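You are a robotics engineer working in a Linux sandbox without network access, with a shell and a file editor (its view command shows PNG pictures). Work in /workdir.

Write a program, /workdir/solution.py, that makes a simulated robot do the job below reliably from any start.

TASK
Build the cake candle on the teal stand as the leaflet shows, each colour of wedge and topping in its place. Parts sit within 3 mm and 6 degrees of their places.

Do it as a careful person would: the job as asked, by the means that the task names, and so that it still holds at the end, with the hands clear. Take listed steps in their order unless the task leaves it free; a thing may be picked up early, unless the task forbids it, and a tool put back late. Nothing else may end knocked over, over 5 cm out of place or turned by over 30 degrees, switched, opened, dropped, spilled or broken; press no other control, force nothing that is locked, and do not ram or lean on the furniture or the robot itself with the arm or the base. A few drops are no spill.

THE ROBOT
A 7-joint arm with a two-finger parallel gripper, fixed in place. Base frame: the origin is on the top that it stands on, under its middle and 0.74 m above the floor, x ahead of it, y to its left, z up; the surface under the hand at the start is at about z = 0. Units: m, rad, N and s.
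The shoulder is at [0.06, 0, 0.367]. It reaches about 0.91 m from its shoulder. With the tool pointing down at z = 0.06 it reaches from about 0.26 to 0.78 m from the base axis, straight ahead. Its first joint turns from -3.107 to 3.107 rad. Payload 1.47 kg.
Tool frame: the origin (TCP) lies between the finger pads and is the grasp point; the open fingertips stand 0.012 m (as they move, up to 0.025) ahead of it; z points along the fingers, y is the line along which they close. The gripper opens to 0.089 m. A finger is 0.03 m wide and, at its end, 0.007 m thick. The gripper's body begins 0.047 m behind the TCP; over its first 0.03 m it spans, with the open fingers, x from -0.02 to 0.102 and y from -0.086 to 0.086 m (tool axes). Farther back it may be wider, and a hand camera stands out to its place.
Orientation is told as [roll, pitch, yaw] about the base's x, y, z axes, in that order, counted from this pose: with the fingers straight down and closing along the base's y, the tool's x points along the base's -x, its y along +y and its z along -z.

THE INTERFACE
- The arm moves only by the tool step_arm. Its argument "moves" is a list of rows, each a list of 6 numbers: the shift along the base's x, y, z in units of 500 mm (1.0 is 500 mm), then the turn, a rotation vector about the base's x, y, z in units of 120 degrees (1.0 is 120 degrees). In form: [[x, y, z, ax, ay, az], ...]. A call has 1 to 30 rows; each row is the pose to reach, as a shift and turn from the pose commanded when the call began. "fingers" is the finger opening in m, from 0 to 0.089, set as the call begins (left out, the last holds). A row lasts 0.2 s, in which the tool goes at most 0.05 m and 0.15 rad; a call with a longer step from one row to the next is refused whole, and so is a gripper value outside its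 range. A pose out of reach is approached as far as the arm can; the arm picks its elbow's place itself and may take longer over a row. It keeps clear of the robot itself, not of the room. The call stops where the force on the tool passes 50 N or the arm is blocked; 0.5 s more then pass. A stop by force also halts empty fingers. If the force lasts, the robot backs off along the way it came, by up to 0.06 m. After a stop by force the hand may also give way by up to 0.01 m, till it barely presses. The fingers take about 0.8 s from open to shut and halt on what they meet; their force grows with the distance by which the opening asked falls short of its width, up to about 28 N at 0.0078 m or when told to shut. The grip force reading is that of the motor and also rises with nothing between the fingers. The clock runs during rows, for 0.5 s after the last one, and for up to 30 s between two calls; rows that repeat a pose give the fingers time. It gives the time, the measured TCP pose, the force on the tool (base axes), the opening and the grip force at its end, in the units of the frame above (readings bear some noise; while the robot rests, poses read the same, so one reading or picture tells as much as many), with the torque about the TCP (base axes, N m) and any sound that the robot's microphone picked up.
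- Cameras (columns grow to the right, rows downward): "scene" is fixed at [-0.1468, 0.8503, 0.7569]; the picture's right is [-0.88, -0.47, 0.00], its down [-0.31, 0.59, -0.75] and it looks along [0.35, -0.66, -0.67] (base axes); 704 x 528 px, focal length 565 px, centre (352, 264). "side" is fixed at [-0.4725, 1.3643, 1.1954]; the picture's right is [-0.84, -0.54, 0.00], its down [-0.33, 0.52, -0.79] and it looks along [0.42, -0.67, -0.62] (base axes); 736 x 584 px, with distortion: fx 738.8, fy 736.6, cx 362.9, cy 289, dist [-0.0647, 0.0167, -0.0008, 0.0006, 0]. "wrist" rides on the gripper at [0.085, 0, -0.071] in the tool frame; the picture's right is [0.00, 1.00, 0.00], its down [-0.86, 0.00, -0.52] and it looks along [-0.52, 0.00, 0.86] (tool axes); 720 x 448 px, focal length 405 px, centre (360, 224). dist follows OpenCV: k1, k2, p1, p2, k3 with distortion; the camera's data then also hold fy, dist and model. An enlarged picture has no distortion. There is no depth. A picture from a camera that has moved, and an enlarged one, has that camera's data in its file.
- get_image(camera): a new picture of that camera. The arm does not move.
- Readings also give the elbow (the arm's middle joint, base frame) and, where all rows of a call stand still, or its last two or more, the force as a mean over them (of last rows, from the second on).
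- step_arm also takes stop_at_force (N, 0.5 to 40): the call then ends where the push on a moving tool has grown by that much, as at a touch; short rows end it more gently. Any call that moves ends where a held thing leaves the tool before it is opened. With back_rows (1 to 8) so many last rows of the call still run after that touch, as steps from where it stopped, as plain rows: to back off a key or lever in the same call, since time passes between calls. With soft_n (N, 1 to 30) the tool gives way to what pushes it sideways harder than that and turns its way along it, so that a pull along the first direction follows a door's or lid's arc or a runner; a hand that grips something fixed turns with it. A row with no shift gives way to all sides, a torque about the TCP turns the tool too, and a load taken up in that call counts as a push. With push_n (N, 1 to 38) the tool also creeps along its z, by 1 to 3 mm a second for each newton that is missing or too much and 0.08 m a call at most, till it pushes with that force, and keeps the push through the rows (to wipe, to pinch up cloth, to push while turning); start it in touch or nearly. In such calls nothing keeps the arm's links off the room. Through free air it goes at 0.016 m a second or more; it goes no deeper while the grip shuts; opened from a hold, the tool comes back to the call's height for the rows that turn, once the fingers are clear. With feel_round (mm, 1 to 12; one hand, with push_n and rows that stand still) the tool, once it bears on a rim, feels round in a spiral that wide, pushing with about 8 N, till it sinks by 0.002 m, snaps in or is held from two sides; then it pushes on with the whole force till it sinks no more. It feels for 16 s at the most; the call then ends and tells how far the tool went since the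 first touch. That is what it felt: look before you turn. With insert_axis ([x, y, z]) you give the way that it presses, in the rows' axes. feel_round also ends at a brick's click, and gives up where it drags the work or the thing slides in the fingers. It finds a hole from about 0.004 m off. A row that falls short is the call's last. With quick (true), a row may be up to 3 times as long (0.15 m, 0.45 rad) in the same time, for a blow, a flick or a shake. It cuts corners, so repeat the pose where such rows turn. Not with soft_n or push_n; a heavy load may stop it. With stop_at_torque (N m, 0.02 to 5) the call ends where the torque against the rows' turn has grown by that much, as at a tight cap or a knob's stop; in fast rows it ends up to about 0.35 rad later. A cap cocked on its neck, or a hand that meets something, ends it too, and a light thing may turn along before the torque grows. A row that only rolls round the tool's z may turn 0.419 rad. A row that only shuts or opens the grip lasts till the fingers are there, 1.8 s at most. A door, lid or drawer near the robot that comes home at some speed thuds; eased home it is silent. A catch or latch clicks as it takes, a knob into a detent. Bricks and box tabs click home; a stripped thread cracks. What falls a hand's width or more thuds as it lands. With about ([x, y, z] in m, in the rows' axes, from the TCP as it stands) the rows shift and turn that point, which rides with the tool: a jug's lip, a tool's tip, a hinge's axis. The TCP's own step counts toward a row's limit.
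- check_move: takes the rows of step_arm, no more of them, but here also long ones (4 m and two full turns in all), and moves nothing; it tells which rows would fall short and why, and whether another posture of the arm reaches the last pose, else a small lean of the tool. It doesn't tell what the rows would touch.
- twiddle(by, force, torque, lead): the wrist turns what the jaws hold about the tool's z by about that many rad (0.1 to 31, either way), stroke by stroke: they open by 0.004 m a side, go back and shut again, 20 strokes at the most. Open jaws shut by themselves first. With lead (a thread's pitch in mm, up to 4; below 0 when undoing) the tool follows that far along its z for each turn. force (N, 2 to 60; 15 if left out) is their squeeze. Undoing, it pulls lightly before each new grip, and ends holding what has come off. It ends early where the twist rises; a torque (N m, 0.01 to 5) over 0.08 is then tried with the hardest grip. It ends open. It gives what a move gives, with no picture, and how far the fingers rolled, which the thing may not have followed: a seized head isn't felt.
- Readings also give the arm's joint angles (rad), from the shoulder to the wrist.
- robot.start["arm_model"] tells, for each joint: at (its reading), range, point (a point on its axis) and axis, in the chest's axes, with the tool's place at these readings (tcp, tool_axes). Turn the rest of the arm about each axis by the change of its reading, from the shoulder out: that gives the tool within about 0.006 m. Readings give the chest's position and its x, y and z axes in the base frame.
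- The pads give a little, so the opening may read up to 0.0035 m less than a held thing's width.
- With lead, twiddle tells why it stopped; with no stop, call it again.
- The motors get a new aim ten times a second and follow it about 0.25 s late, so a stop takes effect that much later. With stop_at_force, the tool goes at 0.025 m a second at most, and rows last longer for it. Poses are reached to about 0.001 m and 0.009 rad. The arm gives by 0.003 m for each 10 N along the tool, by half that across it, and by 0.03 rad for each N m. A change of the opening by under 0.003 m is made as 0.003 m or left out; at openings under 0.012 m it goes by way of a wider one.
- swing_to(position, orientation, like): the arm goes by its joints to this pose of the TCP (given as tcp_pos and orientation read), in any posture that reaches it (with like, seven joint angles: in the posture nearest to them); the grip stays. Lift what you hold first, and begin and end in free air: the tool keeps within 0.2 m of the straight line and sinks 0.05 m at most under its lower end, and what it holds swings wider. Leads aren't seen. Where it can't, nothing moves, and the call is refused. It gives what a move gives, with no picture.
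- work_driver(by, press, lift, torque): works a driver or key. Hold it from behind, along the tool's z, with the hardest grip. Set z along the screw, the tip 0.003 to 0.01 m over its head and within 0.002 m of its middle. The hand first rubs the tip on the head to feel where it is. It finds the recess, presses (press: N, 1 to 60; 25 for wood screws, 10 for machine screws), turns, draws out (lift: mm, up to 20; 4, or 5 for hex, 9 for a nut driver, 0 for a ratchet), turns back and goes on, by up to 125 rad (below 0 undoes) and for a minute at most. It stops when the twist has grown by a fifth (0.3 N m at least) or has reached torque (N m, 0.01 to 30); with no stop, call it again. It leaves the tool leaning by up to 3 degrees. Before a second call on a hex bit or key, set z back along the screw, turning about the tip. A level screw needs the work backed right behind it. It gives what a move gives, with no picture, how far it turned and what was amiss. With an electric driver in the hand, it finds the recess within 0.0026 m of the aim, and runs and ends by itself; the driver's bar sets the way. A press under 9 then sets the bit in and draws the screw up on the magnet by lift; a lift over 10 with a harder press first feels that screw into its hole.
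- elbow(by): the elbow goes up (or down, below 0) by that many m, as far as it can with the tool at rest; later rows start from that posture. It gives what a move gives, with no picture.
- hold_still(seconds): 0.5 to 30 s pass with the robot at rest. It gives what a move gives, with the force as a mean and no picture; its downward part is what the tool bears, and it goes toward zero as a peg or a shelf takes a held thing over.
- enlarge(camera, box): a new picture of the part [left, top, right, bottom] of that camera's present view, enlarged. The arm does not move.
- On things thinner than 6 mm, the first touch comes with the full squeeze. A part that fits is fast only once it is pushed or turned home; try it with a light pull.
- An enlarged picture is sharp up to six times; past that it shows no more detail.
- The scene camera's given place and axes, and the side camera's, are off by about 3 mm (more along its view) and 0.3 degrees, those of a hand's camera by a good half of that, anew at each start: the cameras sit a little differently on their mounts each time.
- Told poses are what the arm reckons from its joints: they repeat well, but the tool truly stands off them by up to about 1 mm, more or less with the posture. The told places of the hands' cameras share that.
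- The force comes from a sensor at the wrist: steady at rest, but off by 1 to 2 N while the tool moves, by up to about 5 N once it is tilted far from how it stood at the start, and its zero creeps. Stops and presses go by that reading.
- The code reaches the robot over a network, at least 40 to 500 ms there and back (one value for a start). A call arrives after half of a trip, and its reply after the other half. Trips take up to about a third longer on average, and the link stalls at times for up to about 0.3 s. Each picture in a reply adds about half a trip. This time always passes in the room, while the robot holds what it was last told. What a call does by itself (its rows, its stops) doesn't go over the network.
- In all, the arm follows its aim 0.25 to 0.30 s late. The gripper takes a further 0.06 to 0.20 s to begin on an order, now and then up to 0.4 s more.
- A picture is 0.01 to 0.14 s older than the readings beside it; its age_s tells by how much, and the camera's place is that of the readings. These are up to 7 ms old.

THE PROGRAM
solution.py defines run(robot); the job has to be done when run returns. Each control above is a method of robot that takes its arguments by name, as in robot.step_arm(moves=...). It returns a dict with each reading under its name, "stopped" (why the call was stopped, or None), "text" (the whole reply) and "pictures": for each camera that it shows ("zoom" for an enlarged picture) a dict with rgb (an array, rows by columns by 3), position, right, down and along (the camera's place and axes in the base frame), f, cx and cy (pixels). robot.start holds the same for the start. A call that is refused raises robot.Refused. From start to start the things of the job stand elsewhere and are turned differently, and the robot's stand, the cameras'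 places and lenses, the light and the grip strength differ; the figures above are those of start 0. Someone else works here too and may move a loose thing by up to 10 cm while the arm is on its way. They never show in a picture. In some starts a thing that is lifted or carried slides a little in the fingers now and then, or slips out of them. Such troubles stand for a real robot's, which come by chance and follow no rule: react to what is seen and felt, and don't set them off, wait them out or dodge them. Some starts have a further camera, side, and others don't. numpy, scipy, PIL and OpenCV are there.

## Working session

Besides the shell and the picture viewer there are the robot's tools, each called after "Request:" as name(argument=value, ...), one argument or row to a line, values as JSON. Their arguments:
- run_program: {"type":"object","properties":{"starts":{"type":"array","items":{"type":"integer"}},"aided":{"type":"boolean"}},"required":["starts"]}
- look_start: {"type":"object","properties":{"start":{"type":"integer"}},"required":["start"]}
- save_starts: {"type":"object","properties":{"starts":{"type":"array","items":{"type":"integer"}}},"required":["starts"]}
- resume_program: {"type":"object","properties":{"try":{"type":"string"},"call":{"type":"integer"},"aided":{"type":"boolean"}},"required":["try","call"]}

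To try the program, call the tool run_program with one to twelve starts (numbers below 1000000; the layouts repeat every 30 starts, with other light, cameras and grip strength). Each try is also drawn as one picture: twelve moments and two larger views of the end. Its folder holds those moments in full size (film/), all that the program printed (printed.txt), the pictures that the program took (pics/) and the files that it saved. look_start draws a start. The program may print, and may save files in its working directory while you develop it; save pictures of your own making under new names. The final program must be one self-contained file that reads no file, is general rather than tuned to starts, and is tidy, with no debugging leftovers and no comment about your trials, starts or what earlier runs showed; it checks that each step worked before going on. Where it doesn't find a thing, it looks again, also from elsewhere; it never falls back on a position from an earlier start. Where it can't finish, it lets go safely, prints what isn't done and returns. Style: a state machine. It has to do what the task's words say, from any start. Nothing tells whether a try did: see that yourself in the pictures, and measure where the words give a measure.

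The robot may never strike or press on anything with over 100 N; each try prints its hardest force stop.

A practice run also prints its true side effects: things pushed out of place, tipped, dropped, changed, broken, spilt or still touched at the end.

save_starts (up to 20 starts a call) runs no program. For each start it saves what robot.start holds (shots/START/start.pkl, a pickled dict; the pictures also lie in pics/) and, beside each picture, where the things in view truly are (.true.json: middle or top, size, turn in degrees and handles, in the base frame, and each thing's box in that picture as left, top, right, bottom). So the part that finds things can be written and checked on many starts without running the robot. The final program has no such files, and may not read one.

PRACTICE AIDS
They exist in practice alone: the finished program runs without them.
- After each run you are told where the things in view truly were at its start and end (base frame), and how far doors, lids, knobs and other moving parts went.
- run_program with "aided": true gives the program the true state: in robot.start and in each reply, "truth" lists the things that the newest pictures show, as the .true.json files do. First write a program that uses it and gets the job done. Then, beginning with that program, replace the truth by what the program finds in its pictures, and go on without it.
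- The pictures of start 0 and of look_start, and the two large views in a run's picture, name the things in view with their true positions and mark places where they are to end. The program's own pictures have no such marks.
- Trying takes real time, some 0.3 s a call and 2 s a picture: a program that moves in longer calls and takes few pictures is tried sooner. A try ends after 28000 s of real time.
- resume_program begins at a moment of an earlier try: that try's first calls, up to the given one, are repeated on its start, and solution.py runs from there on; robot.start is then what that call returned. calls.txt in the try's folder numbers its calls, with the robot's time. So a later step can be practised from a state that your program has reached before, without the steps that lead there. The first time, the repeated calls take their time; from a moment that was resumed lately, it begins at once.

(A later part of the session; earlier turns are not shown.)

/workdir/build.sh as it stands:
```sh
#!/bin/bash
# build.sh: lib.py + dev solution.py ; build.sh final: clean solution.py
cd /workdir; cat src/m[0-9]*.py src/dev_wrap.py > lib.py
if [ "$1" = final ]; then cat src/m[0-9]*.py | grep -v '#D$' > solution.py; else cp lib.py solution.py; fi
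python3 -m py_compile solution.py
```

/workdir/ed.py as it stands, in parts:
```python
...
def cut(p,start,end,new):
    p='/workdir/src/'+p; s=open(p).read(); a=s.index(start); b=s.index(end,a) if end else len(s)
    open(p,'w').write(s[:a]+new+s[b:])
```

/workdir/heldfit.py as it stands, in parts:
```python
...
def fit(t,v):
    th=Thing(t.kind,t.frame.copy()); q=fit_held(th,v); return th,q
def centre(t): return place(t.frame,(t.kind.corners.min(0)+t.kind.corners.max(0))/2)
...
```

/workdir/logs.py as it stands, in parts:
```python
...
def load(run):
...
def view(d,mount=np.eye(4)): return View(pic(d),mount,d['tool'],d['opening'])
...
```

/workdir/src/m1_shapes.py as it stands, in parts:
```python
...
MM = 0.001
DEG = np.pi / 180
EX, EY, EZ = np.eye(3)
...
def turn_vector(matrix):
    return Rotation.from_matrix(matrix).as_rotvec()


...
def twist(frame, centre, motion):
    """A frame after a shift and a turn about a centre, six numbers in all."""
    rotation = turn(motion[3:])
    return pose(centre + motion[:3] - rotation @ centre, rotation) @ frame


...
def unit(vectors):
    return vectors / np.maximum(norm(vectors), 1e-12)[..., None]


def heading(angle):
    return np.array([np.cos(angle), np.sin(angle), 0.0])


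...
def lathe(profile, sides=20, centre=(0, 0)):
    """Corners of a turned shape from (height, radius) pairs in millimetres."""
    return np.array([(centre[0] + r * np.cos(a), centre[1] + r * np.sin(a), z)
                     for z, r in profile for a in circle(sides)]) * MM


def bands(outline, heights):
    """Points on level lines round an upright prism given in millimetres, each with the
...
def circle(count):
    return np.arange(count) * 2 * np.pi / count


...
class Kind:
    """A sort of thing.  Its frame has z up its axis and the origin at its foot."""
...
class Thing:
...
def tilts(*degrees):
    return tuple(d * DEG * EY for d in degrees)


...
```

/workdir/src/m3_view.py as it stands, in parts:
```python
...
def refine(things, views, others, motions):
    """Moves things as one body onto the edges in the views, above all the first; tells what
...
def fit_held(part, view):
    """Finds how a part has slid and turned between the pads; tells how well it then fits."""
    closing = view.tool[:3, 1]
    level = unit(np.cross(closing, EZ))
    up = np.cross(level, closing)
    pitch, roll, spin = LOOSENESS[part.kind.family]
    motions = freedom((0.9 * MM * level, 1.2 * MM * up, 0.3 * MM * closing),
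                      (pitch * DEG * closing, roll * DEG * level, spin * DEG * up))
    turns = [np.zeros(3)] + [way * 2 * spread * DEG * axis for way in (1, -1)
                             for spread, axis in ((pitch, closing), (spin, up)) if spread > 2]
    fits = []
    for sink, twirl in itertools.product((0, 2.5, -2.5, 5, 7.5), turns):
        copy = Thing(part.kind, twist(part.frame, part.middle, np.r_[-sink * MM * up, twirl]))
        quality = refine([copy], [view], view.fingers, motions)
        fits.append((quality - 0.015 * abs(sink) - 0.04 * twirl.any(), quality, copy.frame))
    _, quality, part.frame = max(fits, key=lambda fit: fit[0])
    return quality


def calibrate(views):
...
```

```bash
cd /workdir && cat src/dev_wrap.py ed.py score.py tr.py heldfit.py logs.py replay.py dev.py layouts.py ov.py
```

```text
# ================= dev only
import pickle as _pk, time as _time, traceback as _tb
_TRUE={'pink wax cake wedge':'pink wedge','brown wax cake wedge':'brown wedge','yellow wax cake wedge':'yellow wedge','wax strawberry':'strawberry','wax blueberry':'blueberry','wax cream swirl':'cream swirl','cream centre candle':'candle','purple wax flower':'flower','topping rack':'rack','leaflet':'leaflet'}
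_T={'truth':[],'out':None,'n':0,'pic':0,'t0':_time.process_time()}
def _name(t): return 'stand' if 'stand' in t['name'] else _TRUE.get(t['name'])
def _fmt(x):
    if isinstance(x,Thing):
        c=place(x.frame,(x.kind.corners.min(0)+x.kind.corners.max(0))/2)
        s='<%s %s t%.0f y%.0f'%(x.kind.name,np.round(c*1000).astype(int).tolist(),tilt_of(x.frame)/DEG,(yaw_of(x.frame) if x.upright else bearing(x.frame[:3,2]))/DEG)
        T=[t for t in _T['truth'] if _name(t)==x.kind.name]
        if T:
            t=min(T,key=lambda t:norm(t['centre']-c)); s+=' ERR %s t%.0f'%(np.round((c-t['centre'])*1000,1).tolist(),t['tilt'])
            if x.kind.turns or x.kind.family in('stand','leaflet'): s+=' dy%.1f'%(wrap(yaw_of(x.frame)-t['yaw']*DEG,2*np.pi/(x.kind.turns or 1))/DEG)
        return s+'>'
    if isinstance(x,Transfer):
        G=x.goal.frame@x.grasp
        return '<cost%.1f w%.0f op%.0f way%.0f place%.0f goal %s t%.0f drop%.1f>'%(x.cost,x.width*1e3,x.opening*1e3,np.arccos(x.way[2]/norm(x.way))/DEG,180-tilt_of(G)/DEG,np.round(x.goal.frame[:3,3]*1e3).astype(int).tolist(),tilt_of(x.goal.frame)/DEG,x.goal.drop*1e3)
    if isinstance(x,np.ndarray): return str(np.round(x,2 if x.dtype!=bool else 0).tolist()) if x.dtype!=bool else str(x.tolist())
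    if isinstance(x,(float,np.floating)): return '%.2f'%x
    return str(x)
def D(*a):
    if a[0]=='held' and 'log' in _T: _T['log'][_T['last']][2]['held']=(a[2].kind.name,a[2].frame.copy())
    if _T['out']: _T['out'].write('%4d p%-3d %5.0fs '%(_T['n'],_T['pic'],_time.process_time()-_T['t0'])+' '.join(map(_fmt,a))+'\n'); _T['out'].flush()
class _Rec:
    def __init__(s,r):
        s._r=r; s.Refused=r.Refused; s.start={k:v for k,v in r.start.items() if k!='truth'}; s.log=[('start',{},s._slim(r.start))]
    def _slim(s,r):
        r=dict(r)
        if r.get('pictures'): r['pictures']={k:{a:(cv2.imencode('.png',b)[1] if a=='rgb' else b) for a,b in p.items()} for k,p in r['pictures'].items()}
        return r
    def __getattr__(s,name):
        def call(**kw):
            _T['n']+=1
            try: r=getattr(s._r,name)(**kw)
            except s.Refused as e: s.log.append((name,kw,str(e))); D('REFUSED',name,e); raise
            s.log.append((name,kw,s._slim(r)))
            if r.get('pictures'): _T['pic']+=1; _T['truth']=r.get('truth') or []; _T['last']=len(s.log)-1; _T['log']=s.log
            if r.get('stopped') and not(kw.get('stop_at_force')): D('STOPPED',name,r['stopped'])
            return {k:v for k,v in r.items() if k!='truth'}
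        return call
_run=run
def run(robot):
    _T['out']=open('trace.txt','w'); rec=_Rec(robot)
    try: _run(rec)
    except Exception: D(_tb.format_exc()); print(_tb.format_exc()[-600:])
    finally:
        try:
            for cam in ('scene','wrist'): rec.get_image(camera=cam)
        except Exception: pass
        _pk.dump(rec.log,open('log.pkl','wb'))
def sub(p,*pairs):
    p='/workdir/src/'+p; s=open(p).read()
    for a,b in zip(pairs[::2],pairs[1::2]):
        assert a in s,(p,a[:80]); s=s.replace(a,b)
    open(p,'w').write(s)
def cut(p,start,end,new):
    p='/workdir/src/'+p; s=open(p).read(); a=s.index(start); b=s.index(end,a) if end else len(s)
    open(p,'w').write(s[:a]+new+s[b:])
"""score.py RUNPREFIX: end state of aided runs against the leaflet + trace summary"""
import sys,glob,pickle,re,collections,numpy as np
def wrap(a,p): return (a+p/2)%p-p/2
def score(T):
    st=[t for t in T if 'stand' in t['name']]
    if not st: return 'no stand in truth'
    st=st[0]; c=np.array(st['centre'][:2]); bad=[]; worst=0; wa=0
    want=[]
    for k,(col,top,z) in enumerate(2*[('pink','strawberry',.079),('brown','swirl',.078),('yellow','blueberry',.074)]):
        a=np.radians(st['yaw']+60*k-90); h=np.array([np.cos(a),np.sin(a)])
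        want+=[(col+' wax',np.r_[c+.047*h,.054],np.degrees(a),360),(top,np.r_[c+.053*h,z],0,0)]
    want+=[('centre candle',np.r_[c,.075],0,0),('flower',np.r_[c,.105],st['yaw'],60)]
    for n,p,yaw,per in want:
        C=[t for t in T if n in t['name']]
        if not C: bad.append(n+' unseen'); continue
        t=min(C,key=lambda t:np.linalg.norm(t['centre']-p)); d=np.linalg.norm(t['centre']-p)*1e3
        a=max(abs(wrap(t['yaw']-yaw,per)) if per else 0,t['tilt'])
        if d>3 or a>6: bad.append('%s %.1fmm %.0fdeg'%(n,d,a))
        else: worst=max(worst,d); wa=max(wa,a)
    return ('OK' if not bad else 'BAD '+'; '.join(bad))+' (worst %.1fmm %.0fdeg)'%(worst,wa)
if __name__=='__main__':
  for pre in sys.argv[1:]:
    for r in sorted(glob.glob(f'runs/{pre}*')):
        try: L=pickle.load(open(r+'/log.pkl','rb'))
        except Exception as e: print(r,e); continue
        T=[]
        for e in L[-2:]:
            for t in (e[2].get('truth') or []) if isinstance(e[2],dict) else []:
                if t not in T: T.append(t)
        tr=open(r+'/trace.txt').read(); c=collections.Counter(re.findall(r'-- (\w+)',tr))
        clock=[e[2]['clock'] for e in L if isinstance(e[2],dict) and 'clock' in e[2]][-1]
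        print(r[5:],'L%d'%(int(r.split('start')[1])%30),score(T) if T else '-','|',' '.join(f'{k[:5].lower()}{c[k]}' for k in ('ALIGN','INSPECT','SEARCH','APPROACH','GRIP','CARRY','RELEASE') ),'stop%d ref%d'%(tr.count('STOPPED'),tr.count('REFUSED')),'TB'*('Traceback' in tr),'%ds'%clock,tr.split('\n')[-2].split()[2] if 'Traceback' not in tr else '')
"""tr.py RUN from to [skip-regex]: trace lines by call number"""
import sys,re,glob
r=glob.glob(f'runs/{sys.argv[1]}')[0]; a,b=int(sys.argv[2]),int(sys.argv[3]); skip=sys.argv[4] if len(sys.argv)>4 else '-- '
for l in open(r+'/trace.txt'):
    m=re.match(r'\s*(\d+) (p\d+) +\d+s (.*)',l)
    if not m: print(l.rstrip()[:200]); continue
    if a<=int(m[1])<=b and not re.search(skip,l): print(m[1],m[2],m[3].replace(', ',','))
from heldview import *
import lib,re,glob
from lib import _name
def fit(t,v):
    th=Thing(t.kind,t.frame.copy()); q=fit_held(th,v); return th,q
def centre(t): return place(t.frame,(t.kind.corners.min(0)+t.kind.corners.max(0))/2)
if __name__=='__main__':
  try: DATA=pickle.load(open('tmp/held.pkl','rb'))
  except Exception:
    DATA=[]
    for r in sorted(glob.glob('runs/010*')):
        run=r[5:]; tr=open(r+'/trace.txt').read().split('\n'); last=-99
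        for d,M,t in helds(run):
            c=[l for l in tr if l.split()[:1]==[str(d['n'])] and ' cake ' in l]
            first=d['n']>last+8; last=d['n']
            if not c or not first: continue
            se=np.array(eval(re.search(r'ERR (\[.*?\])',c[0])[1])) if 'ERR' in c[0] else None
            T=[x for x in d['truth'] if _name(x)==t.kind.name]
            if not T or se is None: continue
            tt=min(T,key=lambda x:norm(x['centre']-t.middle))
            DATA.append((run,d,M,t.kind.name,t.frame,se,tt))
    pickle.dump(DATA,open('tmp/held.pkl','wb'))
  rows=[]
  for run,d,M,name,f,se,tt in DATA:
    t=Thing(KINDS[name],f)
    if len(sys.argv)>1 and not re.search(sys.argv[1],name): continue
    v=view(d,M); th,q=fit(t,v); y=v.tool[:3,1]; h=unit(np.cross(y,EZ)); A=np.array([h,y,EZ])
    e0=A@(centre(t)-tt['centre'])/MM; e1=A@(centre(th)-tt['centre'])/MM; s=A@se
    T=tthings(d); st=[x for x in T if x.kind is STAND][0]; body=[st]+[x for x in T if x.kind.family=='wedge' and abs(x.frame[2,3]-.03)<.002]; c0=st.middle
    refine(body,[v],[th]+[x for x in T if x not in body and norm(x.middle-th.middle)>.01],freedom((1.2*MM*EX,1.2*MM*EY,.5*MM*EZ))); s=A@(st.middle-c0)/MM
    p=turn_vector(th.frame[:3,:3]@f[:3,:3].T)@y/DEG
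    rows.append(np.r_[e0,e1,s,abs(p)-tt['tilt']])
    print(run[-2:],'%3d %-6s lean%3.0f q%.2f'%(d['n'],name[:6],np.arcsin(v.tool[2,0])/DEG,q),'pred %5.1f %5.1f %5.1f | fit %5.1f %5.1f %5.1f | stand %5.1f %5.1f %5.1f'%tuple(rows[-1][:9]),'| pitch %5.1f/%d'%(p,tt['tilt']),'dy %.1f'%wrap(yaw_of(th.frame)/DEG-tt['yaw'],360/t.kind.turns) if t.kind.turns else '')
  R=np.array(rows); print('mean',R.mean(0).round(2),'\nstd',R.std(0).round(2),'\nland pred',(R[:,:2]-R[:,6:8]).mean(0).round(2),(R[:,:2]-R[:,6:8]).std(0).round(2),'fit',(R[:,3:5]-R[:,6:8]).mean(0).round(2),(R[:,3:5]-R[:,6:8]).std(0).round(2))
from dev import *
from lib import _name,_TRUE
from scipy.spatial.transform import Rotation
def load(run):
    log=pickle.load(open(f'runs/{run}/log.pkl','rb')); out=[]; last=log[0][2]
    for n,(name,kw,r) in enumerate(log[1:],1):
        if isinstance(r,str): continue
        if 'tcp_pos' in r: last=r
        for k,p in (r.get('pictures') or {}).items():
            tool=pose(last['tcp_pos'],Rotation.from_euler('xyz',last['orientation']).as_matrix()@TOOL_DOWN)
            out.append(dict(n=n,cam=k,raw=p,tool=tool,opening=last['opening'],truth=r.get('truth') or [],grip=last['grasp_force']))
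    return out
def pic(d): return {**d['raw'],'rgb':cv2.imdecode(d['raw']['rgb'],1)}
def view(d,mount=np.eye(4)): return View(pic(d),mount,d['tool'],d['opening'])
def mount_of(P): return calibrate([view(d) for d in P[:8]])
def tthings(d):
    out=[]
    for t in d['truth']:
        n=_name(t)
        if n is None: continue
        kind={'stand':STAND,'rack':RACK,'leaflet':LEAFLET}.get(n) or KINDS[n]
        f=flat_pose(*t['centre'],t['yaw']*DEG)@pose(-(kind.corners.min(0)+kind.corners.max(0))/2)
        if t['tilt']<3:
            lv=np.array([0,.03,.0611,.1]); k=np.argmin(abs(lv-f[2,3]))
            if abs(lv[k]-f[2,3])<.0015: f[2,3]=lv[k]
        th=Thing(kind,f); th.tilt=t['tilt']; out.append(th)
    return out
"""replay(run, upto): runs that try's own solution.py against its log till call upto; returns (module, job)"""
import pickle,importlib.util,cv2,numpy as np
class Stop(Exception): pass
class Fake:
    class Refused(Exception): pass
    def __init__(s,log,upto): s.log=log; s.n=0; s.upto=upto; s.start=s._fat(log[0][2])
    def _fat(s,r):
        r=dict(r)
        if r.get('pictures'): r['pictures']={k:{**p,'rgb':cv2.imdecode(p['rgb'],1)} for k,p in r['pictures'].items()}
        return r
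    def __getattr__(s,name):
        def call(**kw):
            s.n+=1
            if s.n>s.upto: s.last=(name,kw); raise Stop
            n,k,r=s.log[s.n]; assert n==name,(s.n,n,name)
            if isinstance(r,str): raise s.Refused(r)
            return s._fat(r)
        return call
def replay(run,upto,path=None):
    import sys
    sp=importlib.util.spec_from_file_location('sol',path or f'runs/{run}/solution.py'); m=importlib.util.module_from_spec(sp); sys.modules['sol']=m; sp.loader.exec_module(m)
    f=Fake(pickle.load(open(f'runs/{run}/log.pkl','rb')),upto); j=m.Job(f)
    try: j.run()
    except Stop: pass
    return m,j
from data import *
from lib import *
import lib, time
PAL=np.array([(150,190,220),(0,110,255),(255,255,255),(0,0,0),(30,50,110),(200,140,255),(0,230,230),(0,0,255),(255,0,0),(200,0,160),(180,180,60),(0,255,0)],np.uint8)
import cv2
def views_of(D,tags=None,mount=np.eye(4)): return [View(d['pic'],mount,d['tool'],d['opening']) for d in D if d['tag']!='scene' and (tags is None or d['tag'] in tags)]
def draw(view,things,crop=None,z=1,half=60,lab=False):
    im=(PAL[view.labels] if lab else view.rgb[:,:,::-1]).copy(); o=np.zeros(2)
    if crop is not None:
        o=np.round(view.project(crop))-half
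        im=cv2.warpAffine(im,np.array([[1,0,-o[0]],[0,1,-o[1]]],float),(2*half,2*half))
    im=cv2.resize(im,None,fx=z,fy=z,interpolation=cv2.INTER_CUBIC) if z!=1 else im
    for t in things:
        for pcs in [t.kind.painted]+[[h] for h in t.kind.holes]:
            for u in view.outline(t.frame,pcs,70 if pcs is t.kind.painted else 12)[1]:
                u=(u-o+.5)*z-.5
                if abs(u).max()<5000: cv2.circle(im,tuple(np.round(u).astype(int).tolist()),1 if z>1 else 0,(0,255,0),-1)
    return im
def true_things(i):
    L=layout(i); out=[]
    for n,p,yaw,tilt,h in L['parts']:
        out.append(Thing(KINDS[n],flat_pose(p[0],p[1],0,yaw) if tilt<5 else KINDS[n].resting(p,turn(yaw*EZ)@turn(tilt*DEG*EY))))
    return out,Thing(STAND,L['stand']),Thing(RACK,L['rack'])
FLAT=freedom([.005*EX,.005*EY],[.1*EZ])
from truth import *
import sys
sys.path.insert(0,'src')
from m1_shapes import *
NAME={'pink wax cake wedge':'pink wedge','brown wax cake wedge':'brown wedge','yellow wax cake wedge':'yellow wedge','wax strawberry':'strawberry','wax blueberry':'blueberry','wax cream swirl':'cream swirl','cream centre candle':'candle','purple wax flower':'flower'}
def layout(i):
    T=things(i%30); out={'parts':[]}
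    for t in T:
        if t['name'] in NAME: out['parts'].append((NAME[t['name']],np.array(t['centre']),t['yaw']*DEG,t['tilt'],t['size'][2]))
        elif 'stand' in t['name']: out['stand']=flat_pose(*t['centre'][:2],0,t['yaw']*DEG)
        elif 'rack' in t['name']: out['rack']=flat_pose(*t['centre'][:2],0,t['yaw']*DEG)
        elif 'leaflet' in t['name']: out['leaflet']=flat_pose(*t['centre'][:2],0,t['yaw']*DEG)
    off=pose((0.2,0.14,0))
    if 'stand' not in out and 'rack' in out: out['stand']=out['rack']@np.linalg.inv(off)
    if 'rack' not in out: out['rack']=out['stand']@off
    return out
from logs import *
import sys
tiles=[]
for spec in sys.argv[1:]:
    run,ns=spec.split(':'); P=load(run); M=mount_of(P); print(run,(M[:3,3]/MM).round(2),(turn_vector(M[:3,:3])/DEG).round(2))
    for n in ns.split(','):
        d=[d for d in P if d['n']==int(n)][0]; v=view(d,M); im=draw(v,[t for t in tthings(d) if t.tilt<3]+v.fingers); cv2.putText(im,run[-2:]+':'+n,(5,15),0,.5,(0,0,255),1); tiles.append(im)
if len(tiles)%2: tiles.append(tiles[0]*0)
cv2.imwrite('tmp/a.png',np.vstack([np.hstack(tiles[i:i+2]) for i in range(0,len(tiles),2)]))
```

```bash
cd /workdir && python3 heldfit.py candle; cat heldfv.py heldview.py
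```

```text
62 168 candle lean  0 q0.80 pred  -0.5  -0.2  -0.2 | fit   0.8   0.2  -1.2 | stand   0.3   0.1  -1.1 | pitch  -0.6/0 
64 149 candle lean -0 q0.82 pred  -0.1  -1.2  -1.4 | fit   1.0  -1.4  -1.6 | stand   0.5  -1.3   0.1 | pitch  -0.3/0 
68 162 candle lean -0 q0.84 pred   0.4  -0.3   0.1 | fit   1.8  -0.7  -0.2 | stand   0.1  -0.5   0.7 | pitch  -0.7/0 
69 163 candle lean  0 q0.79 pred   0.5  -0.8  -0.1 | fit   1.6  -0.6  -0.2 | stand   0.4  -0.1   0.9 | pitch  -0.2/0 
72 139 candle lean  0 q0.77 pred   2.0   0.3  -0.3 | fit   2.6  -0.4  -1.1 | stand   0.9  -0.9   1.0 | pitch  -0.1/0 
73 137 candle lean -0 q0.49 pred  -1.9   0.0   0.6 | fit  -2.5  -0.5   1.8 | stand   0.9  -0.5   0.4 | pitch  -5.8/0 
75 175 candle lean  0 q0.51 pred   0.1  -0.8  -0.1 | fit   0.4  -0.9   0.5 | stand   0.6  -0.7   0.6 | pitch  -2.2/0 
mean [ 0.06 -0.42 -0.2   0.81 -0.61 -0.3   0.5  -0.56  0.39  1.41] 
std [1.1  0.49 0.56 1.51 0.43 1.08 0.26 0.44 0.66 1.9 ] 
land pred [-0.44  0.14] [1.14 0.57] fit [ 0.31 -0.05] [1.63 0.27]
from heldfit import *
DATA=pickle.load(open('tmp/held.pkl','rb')); tiles=[]
for run,d,M,name,f,se,tt in DATA:
    if not re.search(sys.argv[1],name): continue
    t=Thing(KINDS[name],f); v=view(d,M); th,q=fit(t,v)
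    c=v.project(t.middle); r=int(min(t.kind.radius*v.focal/v.depth(t.middle)*1.0,220)); k=300/(2*r)
    A=np.array([[k,0,150-k*c[0]],[0,k,150-k*c[1]]]); im=cv2.warpAffine(v.rgb,A,(300,300),flags=cv2.INTER_CUBIC); im=(255*(im/255.)**.7).astype(np.uint8)
    p=features(th,v)[1]
    for p in p[v.shows(p)][::2]: cv2.circle(im,tuple((A@np.r_[p,1]).round().astype(int).tolist()),1,(0,255,0),-1)
    cv2.putText(im,run[-2:]+':%d'%d['n'],(5,15),0,.5,(255,0,0),1); tiles.append(im)
while len(tiles)%5: tiles.append(tiles[0]*0)
cv2.imwrite('tmp/a.png',np.vstack([np.hstack(tiles[i:i+5]) for i in range(0,len(tiles),5)][:4])[...,::-1])
from logs import *
import sys
def helds(run):
    P=load(run); M=mount_of(P); log=pickle.load(open(f'runs/{run}/log.pkl','rb')); out=[]
    for d in P:
        h=log[d['n']][2].get('held')
        if h: out.append((d,M,Thing(KINDS[h[0]],h[1])))
    return out
if __name__=='__main__':
    tiles=[]
    for spec in sys.argv[1:]:
        run,ns=spec.split(':'); H=helds(run)
        for n in ns.split(','):
            d,M,t=[h for h in H if h[0]['n']==int(n)][0]; v=view(d,M)
            c=v.project(t.middle); r=int(min(t.kind.radius*v.focal/v.depth(t.middle)*1.15,220)); k=480/(2*r)
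            A=np.array([[k,0,240-k*c[0]],[0,k,200-k*c[1]]]); im=cv2.warpAffine(v.rgb,A,(480,400),flags=cv2.INTER_CUBIC)
            for pcs in (t.kind.painted,t.kind.solids,list(t.kind.holes)):
                if pcs:
                    for p in v.outline(t.frame,pcs,100)[1]: cv2.circle(im,tuple((A@np.r_[p,1]).round().astype(int).tolist()),1,(0,255,0),-1)
            cv2.putText(im,run[-2:]+':'+n,(5,15),0,.5,(255,0,0),1); tiles.append(im)
    while len(tiles)%3: tiles.append(tiles[0]*0)
    cv2.imwrite('tmp/a.png',np.vstack([np.hstack(tiles[i:i+3]) for i in range(0,len(tiles),3)])[...,::-1])
```

```bash
cd /workdir && python3 heldfv.py candle
```

```text
(no output)
```

View /workdir/tmp/a.png

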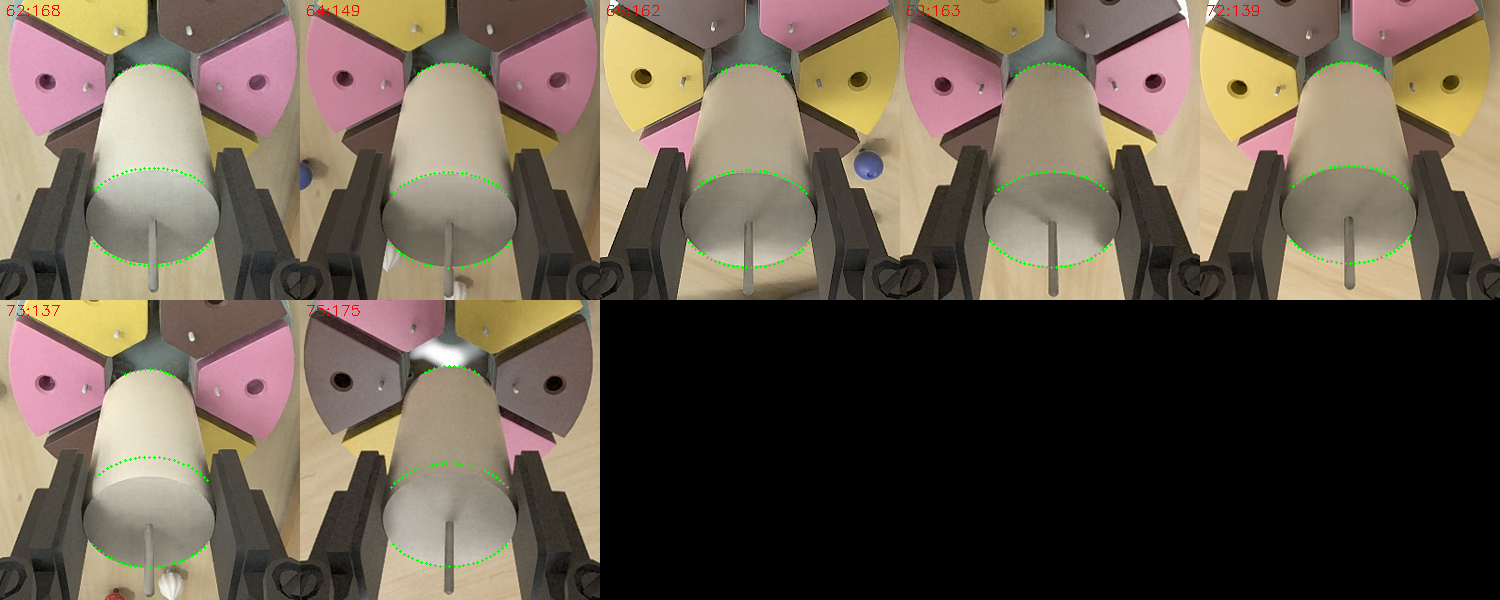

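```bash
cd /workdir && python3 - <<'E'
from ed import *
cut('m3_view.py','    turns = [np.zeros(3)] + [way','    return quality\n','''    turns = [np.zeros(3)] + [way * 2 * spread * DEG * axis for way in (1, -1)
                             for spread, axis in ((pitch, closing), (spin, up)) if spread > 2]
    fits = []
    for aside, sink, twirl in itertools.product((0, 1.8, -1.8), (0, 2.5, -2.5, 5, 7.5), turns):
        copy = Thing(part.kind, twist(part.frame, part.middle,
                                      np.r_[(aside * level - sink * up) * MM, twirl]))
        quality = refine([copy], [view], view.fingers, motions)
        fits.append((quality - 0.015 * np.hypot(aside, sink) - 0.04 * twirl.any(), quality,
                     copy.frame))
    _, quality, part.frame = max(fits, key=lambda fit: fit[0])
''')
E
./build.sh; time python3 heldfit.py candle; python3 heldfv.py candle
```

```text
62 168 candle lean  0 q0.80 pred  -0.5  -0.2  -0.2 | fit   0.8   0.2  -1.2 | stand   0.3   0.1  -1.1 | pitch  -0.6/0 
64 149 candle lean -0 q0.82 pred  -0.1  -1.2  -1.4 | fit   1.0  -1.4  -1.6 | stand   0.5  -1.3   0.1 | pitch  -0.3/0 
68 162 candle lean -0 q0.84 pred   0.4  -0.3   0.1 | fit   1.8  -0.7  -0.2 | stand   0.1  -0.5   0.7 | pitch  -0.7/0 
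69 163 candle lean  0 q0.79 pred   0.5  -0.8  -0.1 | fit   1.6  -0.6  -0.2 | stand   0.4  -0.1   0.9 | pitch  -0.2/0 
72 139 candle lean  0 q0.77 pred   2.0   0.3  -0.3 | fit   2.6  -0.4  -1.1 | stand   0.9  -0.9   1.0 | pitch  -0.1/0 
73 137 candle lean -0 q0.77 pred  -1.9   0.0   0.6 | fit   1.6  -0.5  -0.2 | stand   0.9  -0.5   0.4 | pitch  -0.8/0 
75 175 candle lean  0 q0.69 pred   0.1  -0.8  -0.1 | fit   2.4  -0.9  -0.7 | stand   0.6  -0.7   0.6 | pitch   0.2/0 
mean [ 0.06 -0.42 -0.2   1.69 -0.62 -0.76  0.5  -0.56  0.39  0.41] 
std [1.1  0.49 0.56 0.61 0.42 0.53 0.26 0.44 0.66 0.25] 
land pred [-0.44  0.14] [1.14 0.57] fit [ 1.19 -0.06] [0.53 0.27]
real	0m8.438s
user	0m9.012s
sys	0m0.381s
```

```bash
cd /workdir && cat > tmp/cs.py <<'E'
import sys; sys.path.insert(0,'/workdir')
from heldfit import *
DATA=[x for x in pickle.load(open('tmp/held.pkl','rb')) if x[3]=='candle']
V=[view(x[1],x[2]) for x in DATA]
for z,r,rf in [(68.3,20.2,21),(68.3,21,21),(69,20.2,21),(69,20.6,21),(70,20.2,21),(70,20.6,21),(70,21,21),(69,20.2,20.4),(70,20.2,20.4),(68.3,20.2,20.4),(68.3,19.6,21),(67.5,20.2,21)]:
    K=Kind("candle", "candle", "white",[lathe([(0, 21), (68.3, 21)], 28), lathe([(68.3, 1.3), (90, 1.3)], 6)],[lathe([(z, r)], 48)], (), bands([rf * heading(a)[:2] for a in circle(120)], (0,)),tilts(90), turns=0)
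    R=[]
    for (run,d,M,name,f,se,tt),v in zip(DATA,V):
        th,q=fit(Thing(K,f),v); y=v.tool[:3,1]; h=unit(np.cross(y,EZ)); A=np.array([h,y,EZ])
        R.append(np.r_[q,A@(centre(th)-tt['centre'])/MM,turn_vector(th.frame[:3,:3]@f[:3,:3].T)@y/DEG])
    R=np.array(R); print(z,r,rf,R.mean(0).round(2),R.std(0).round(2))
E
python3 tmp/cs.py
```

```text
68.3 20.2 21 [ 0.79  1.73 -0.62 -0.8  -0.34] [0.05 0.61 0.43 0.53 0.32]
68.3 21 21 [ 0.67  2.5  -0.58 -2.27 -0.16] [0.12 1.71 0.43 1.51 2.05]
69 20.2 21 [ 0.75  1.77 -0.61 -1.58 -0.8 ] [0.1  0.63 0.43 0.8  0.83]
69 20.6 21 [ 0.71  1.98 -0.59 -2.24 -0.99] [0.14 1.55 0.43 1.3  1.93]
70 20.2 21 [ 0.75  2.32 -0.6  -3.04 -0.32] [0.09 0.94 0.43 0.99 0.6 ]
70 20.6 21 [ 0.71  2.02 -0.6  -3.13 -1.46] [0.14 2.11 0.43 1.59 2.42]
70 21 21 [ 0.63  1.63 -0.57 -3.15 -2.07] [0.13 2.58 0.42 1.58 2.86]
69 20.2 20.4 [ 0.77  1.38 -0.61 -1.23 -0.17] [0.05 0.61 0.43 0.53 0.32]
70 20.2 20.4 [ 0.74  1.63 -0.6  -2.48 -0.15] [0.08 0.79 0.43 0.83 0.58]
68.3 20.2 20.4 [ 0.78  1.38 -0.62 -0.66  0.18] [0.05 0.62 0.42 0.53 0.32]
68.3 19.6 21 [ 0.78  1.28 -0.63 -0.3  -0.7 ] [0.04 0.6  0.41 0.53 0.31]
67.5 20.2 21 [ 0.76  1.6  -0.61 -0.16 -0.15] [0.1  0.89 0.43 0.62 0.89]
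```

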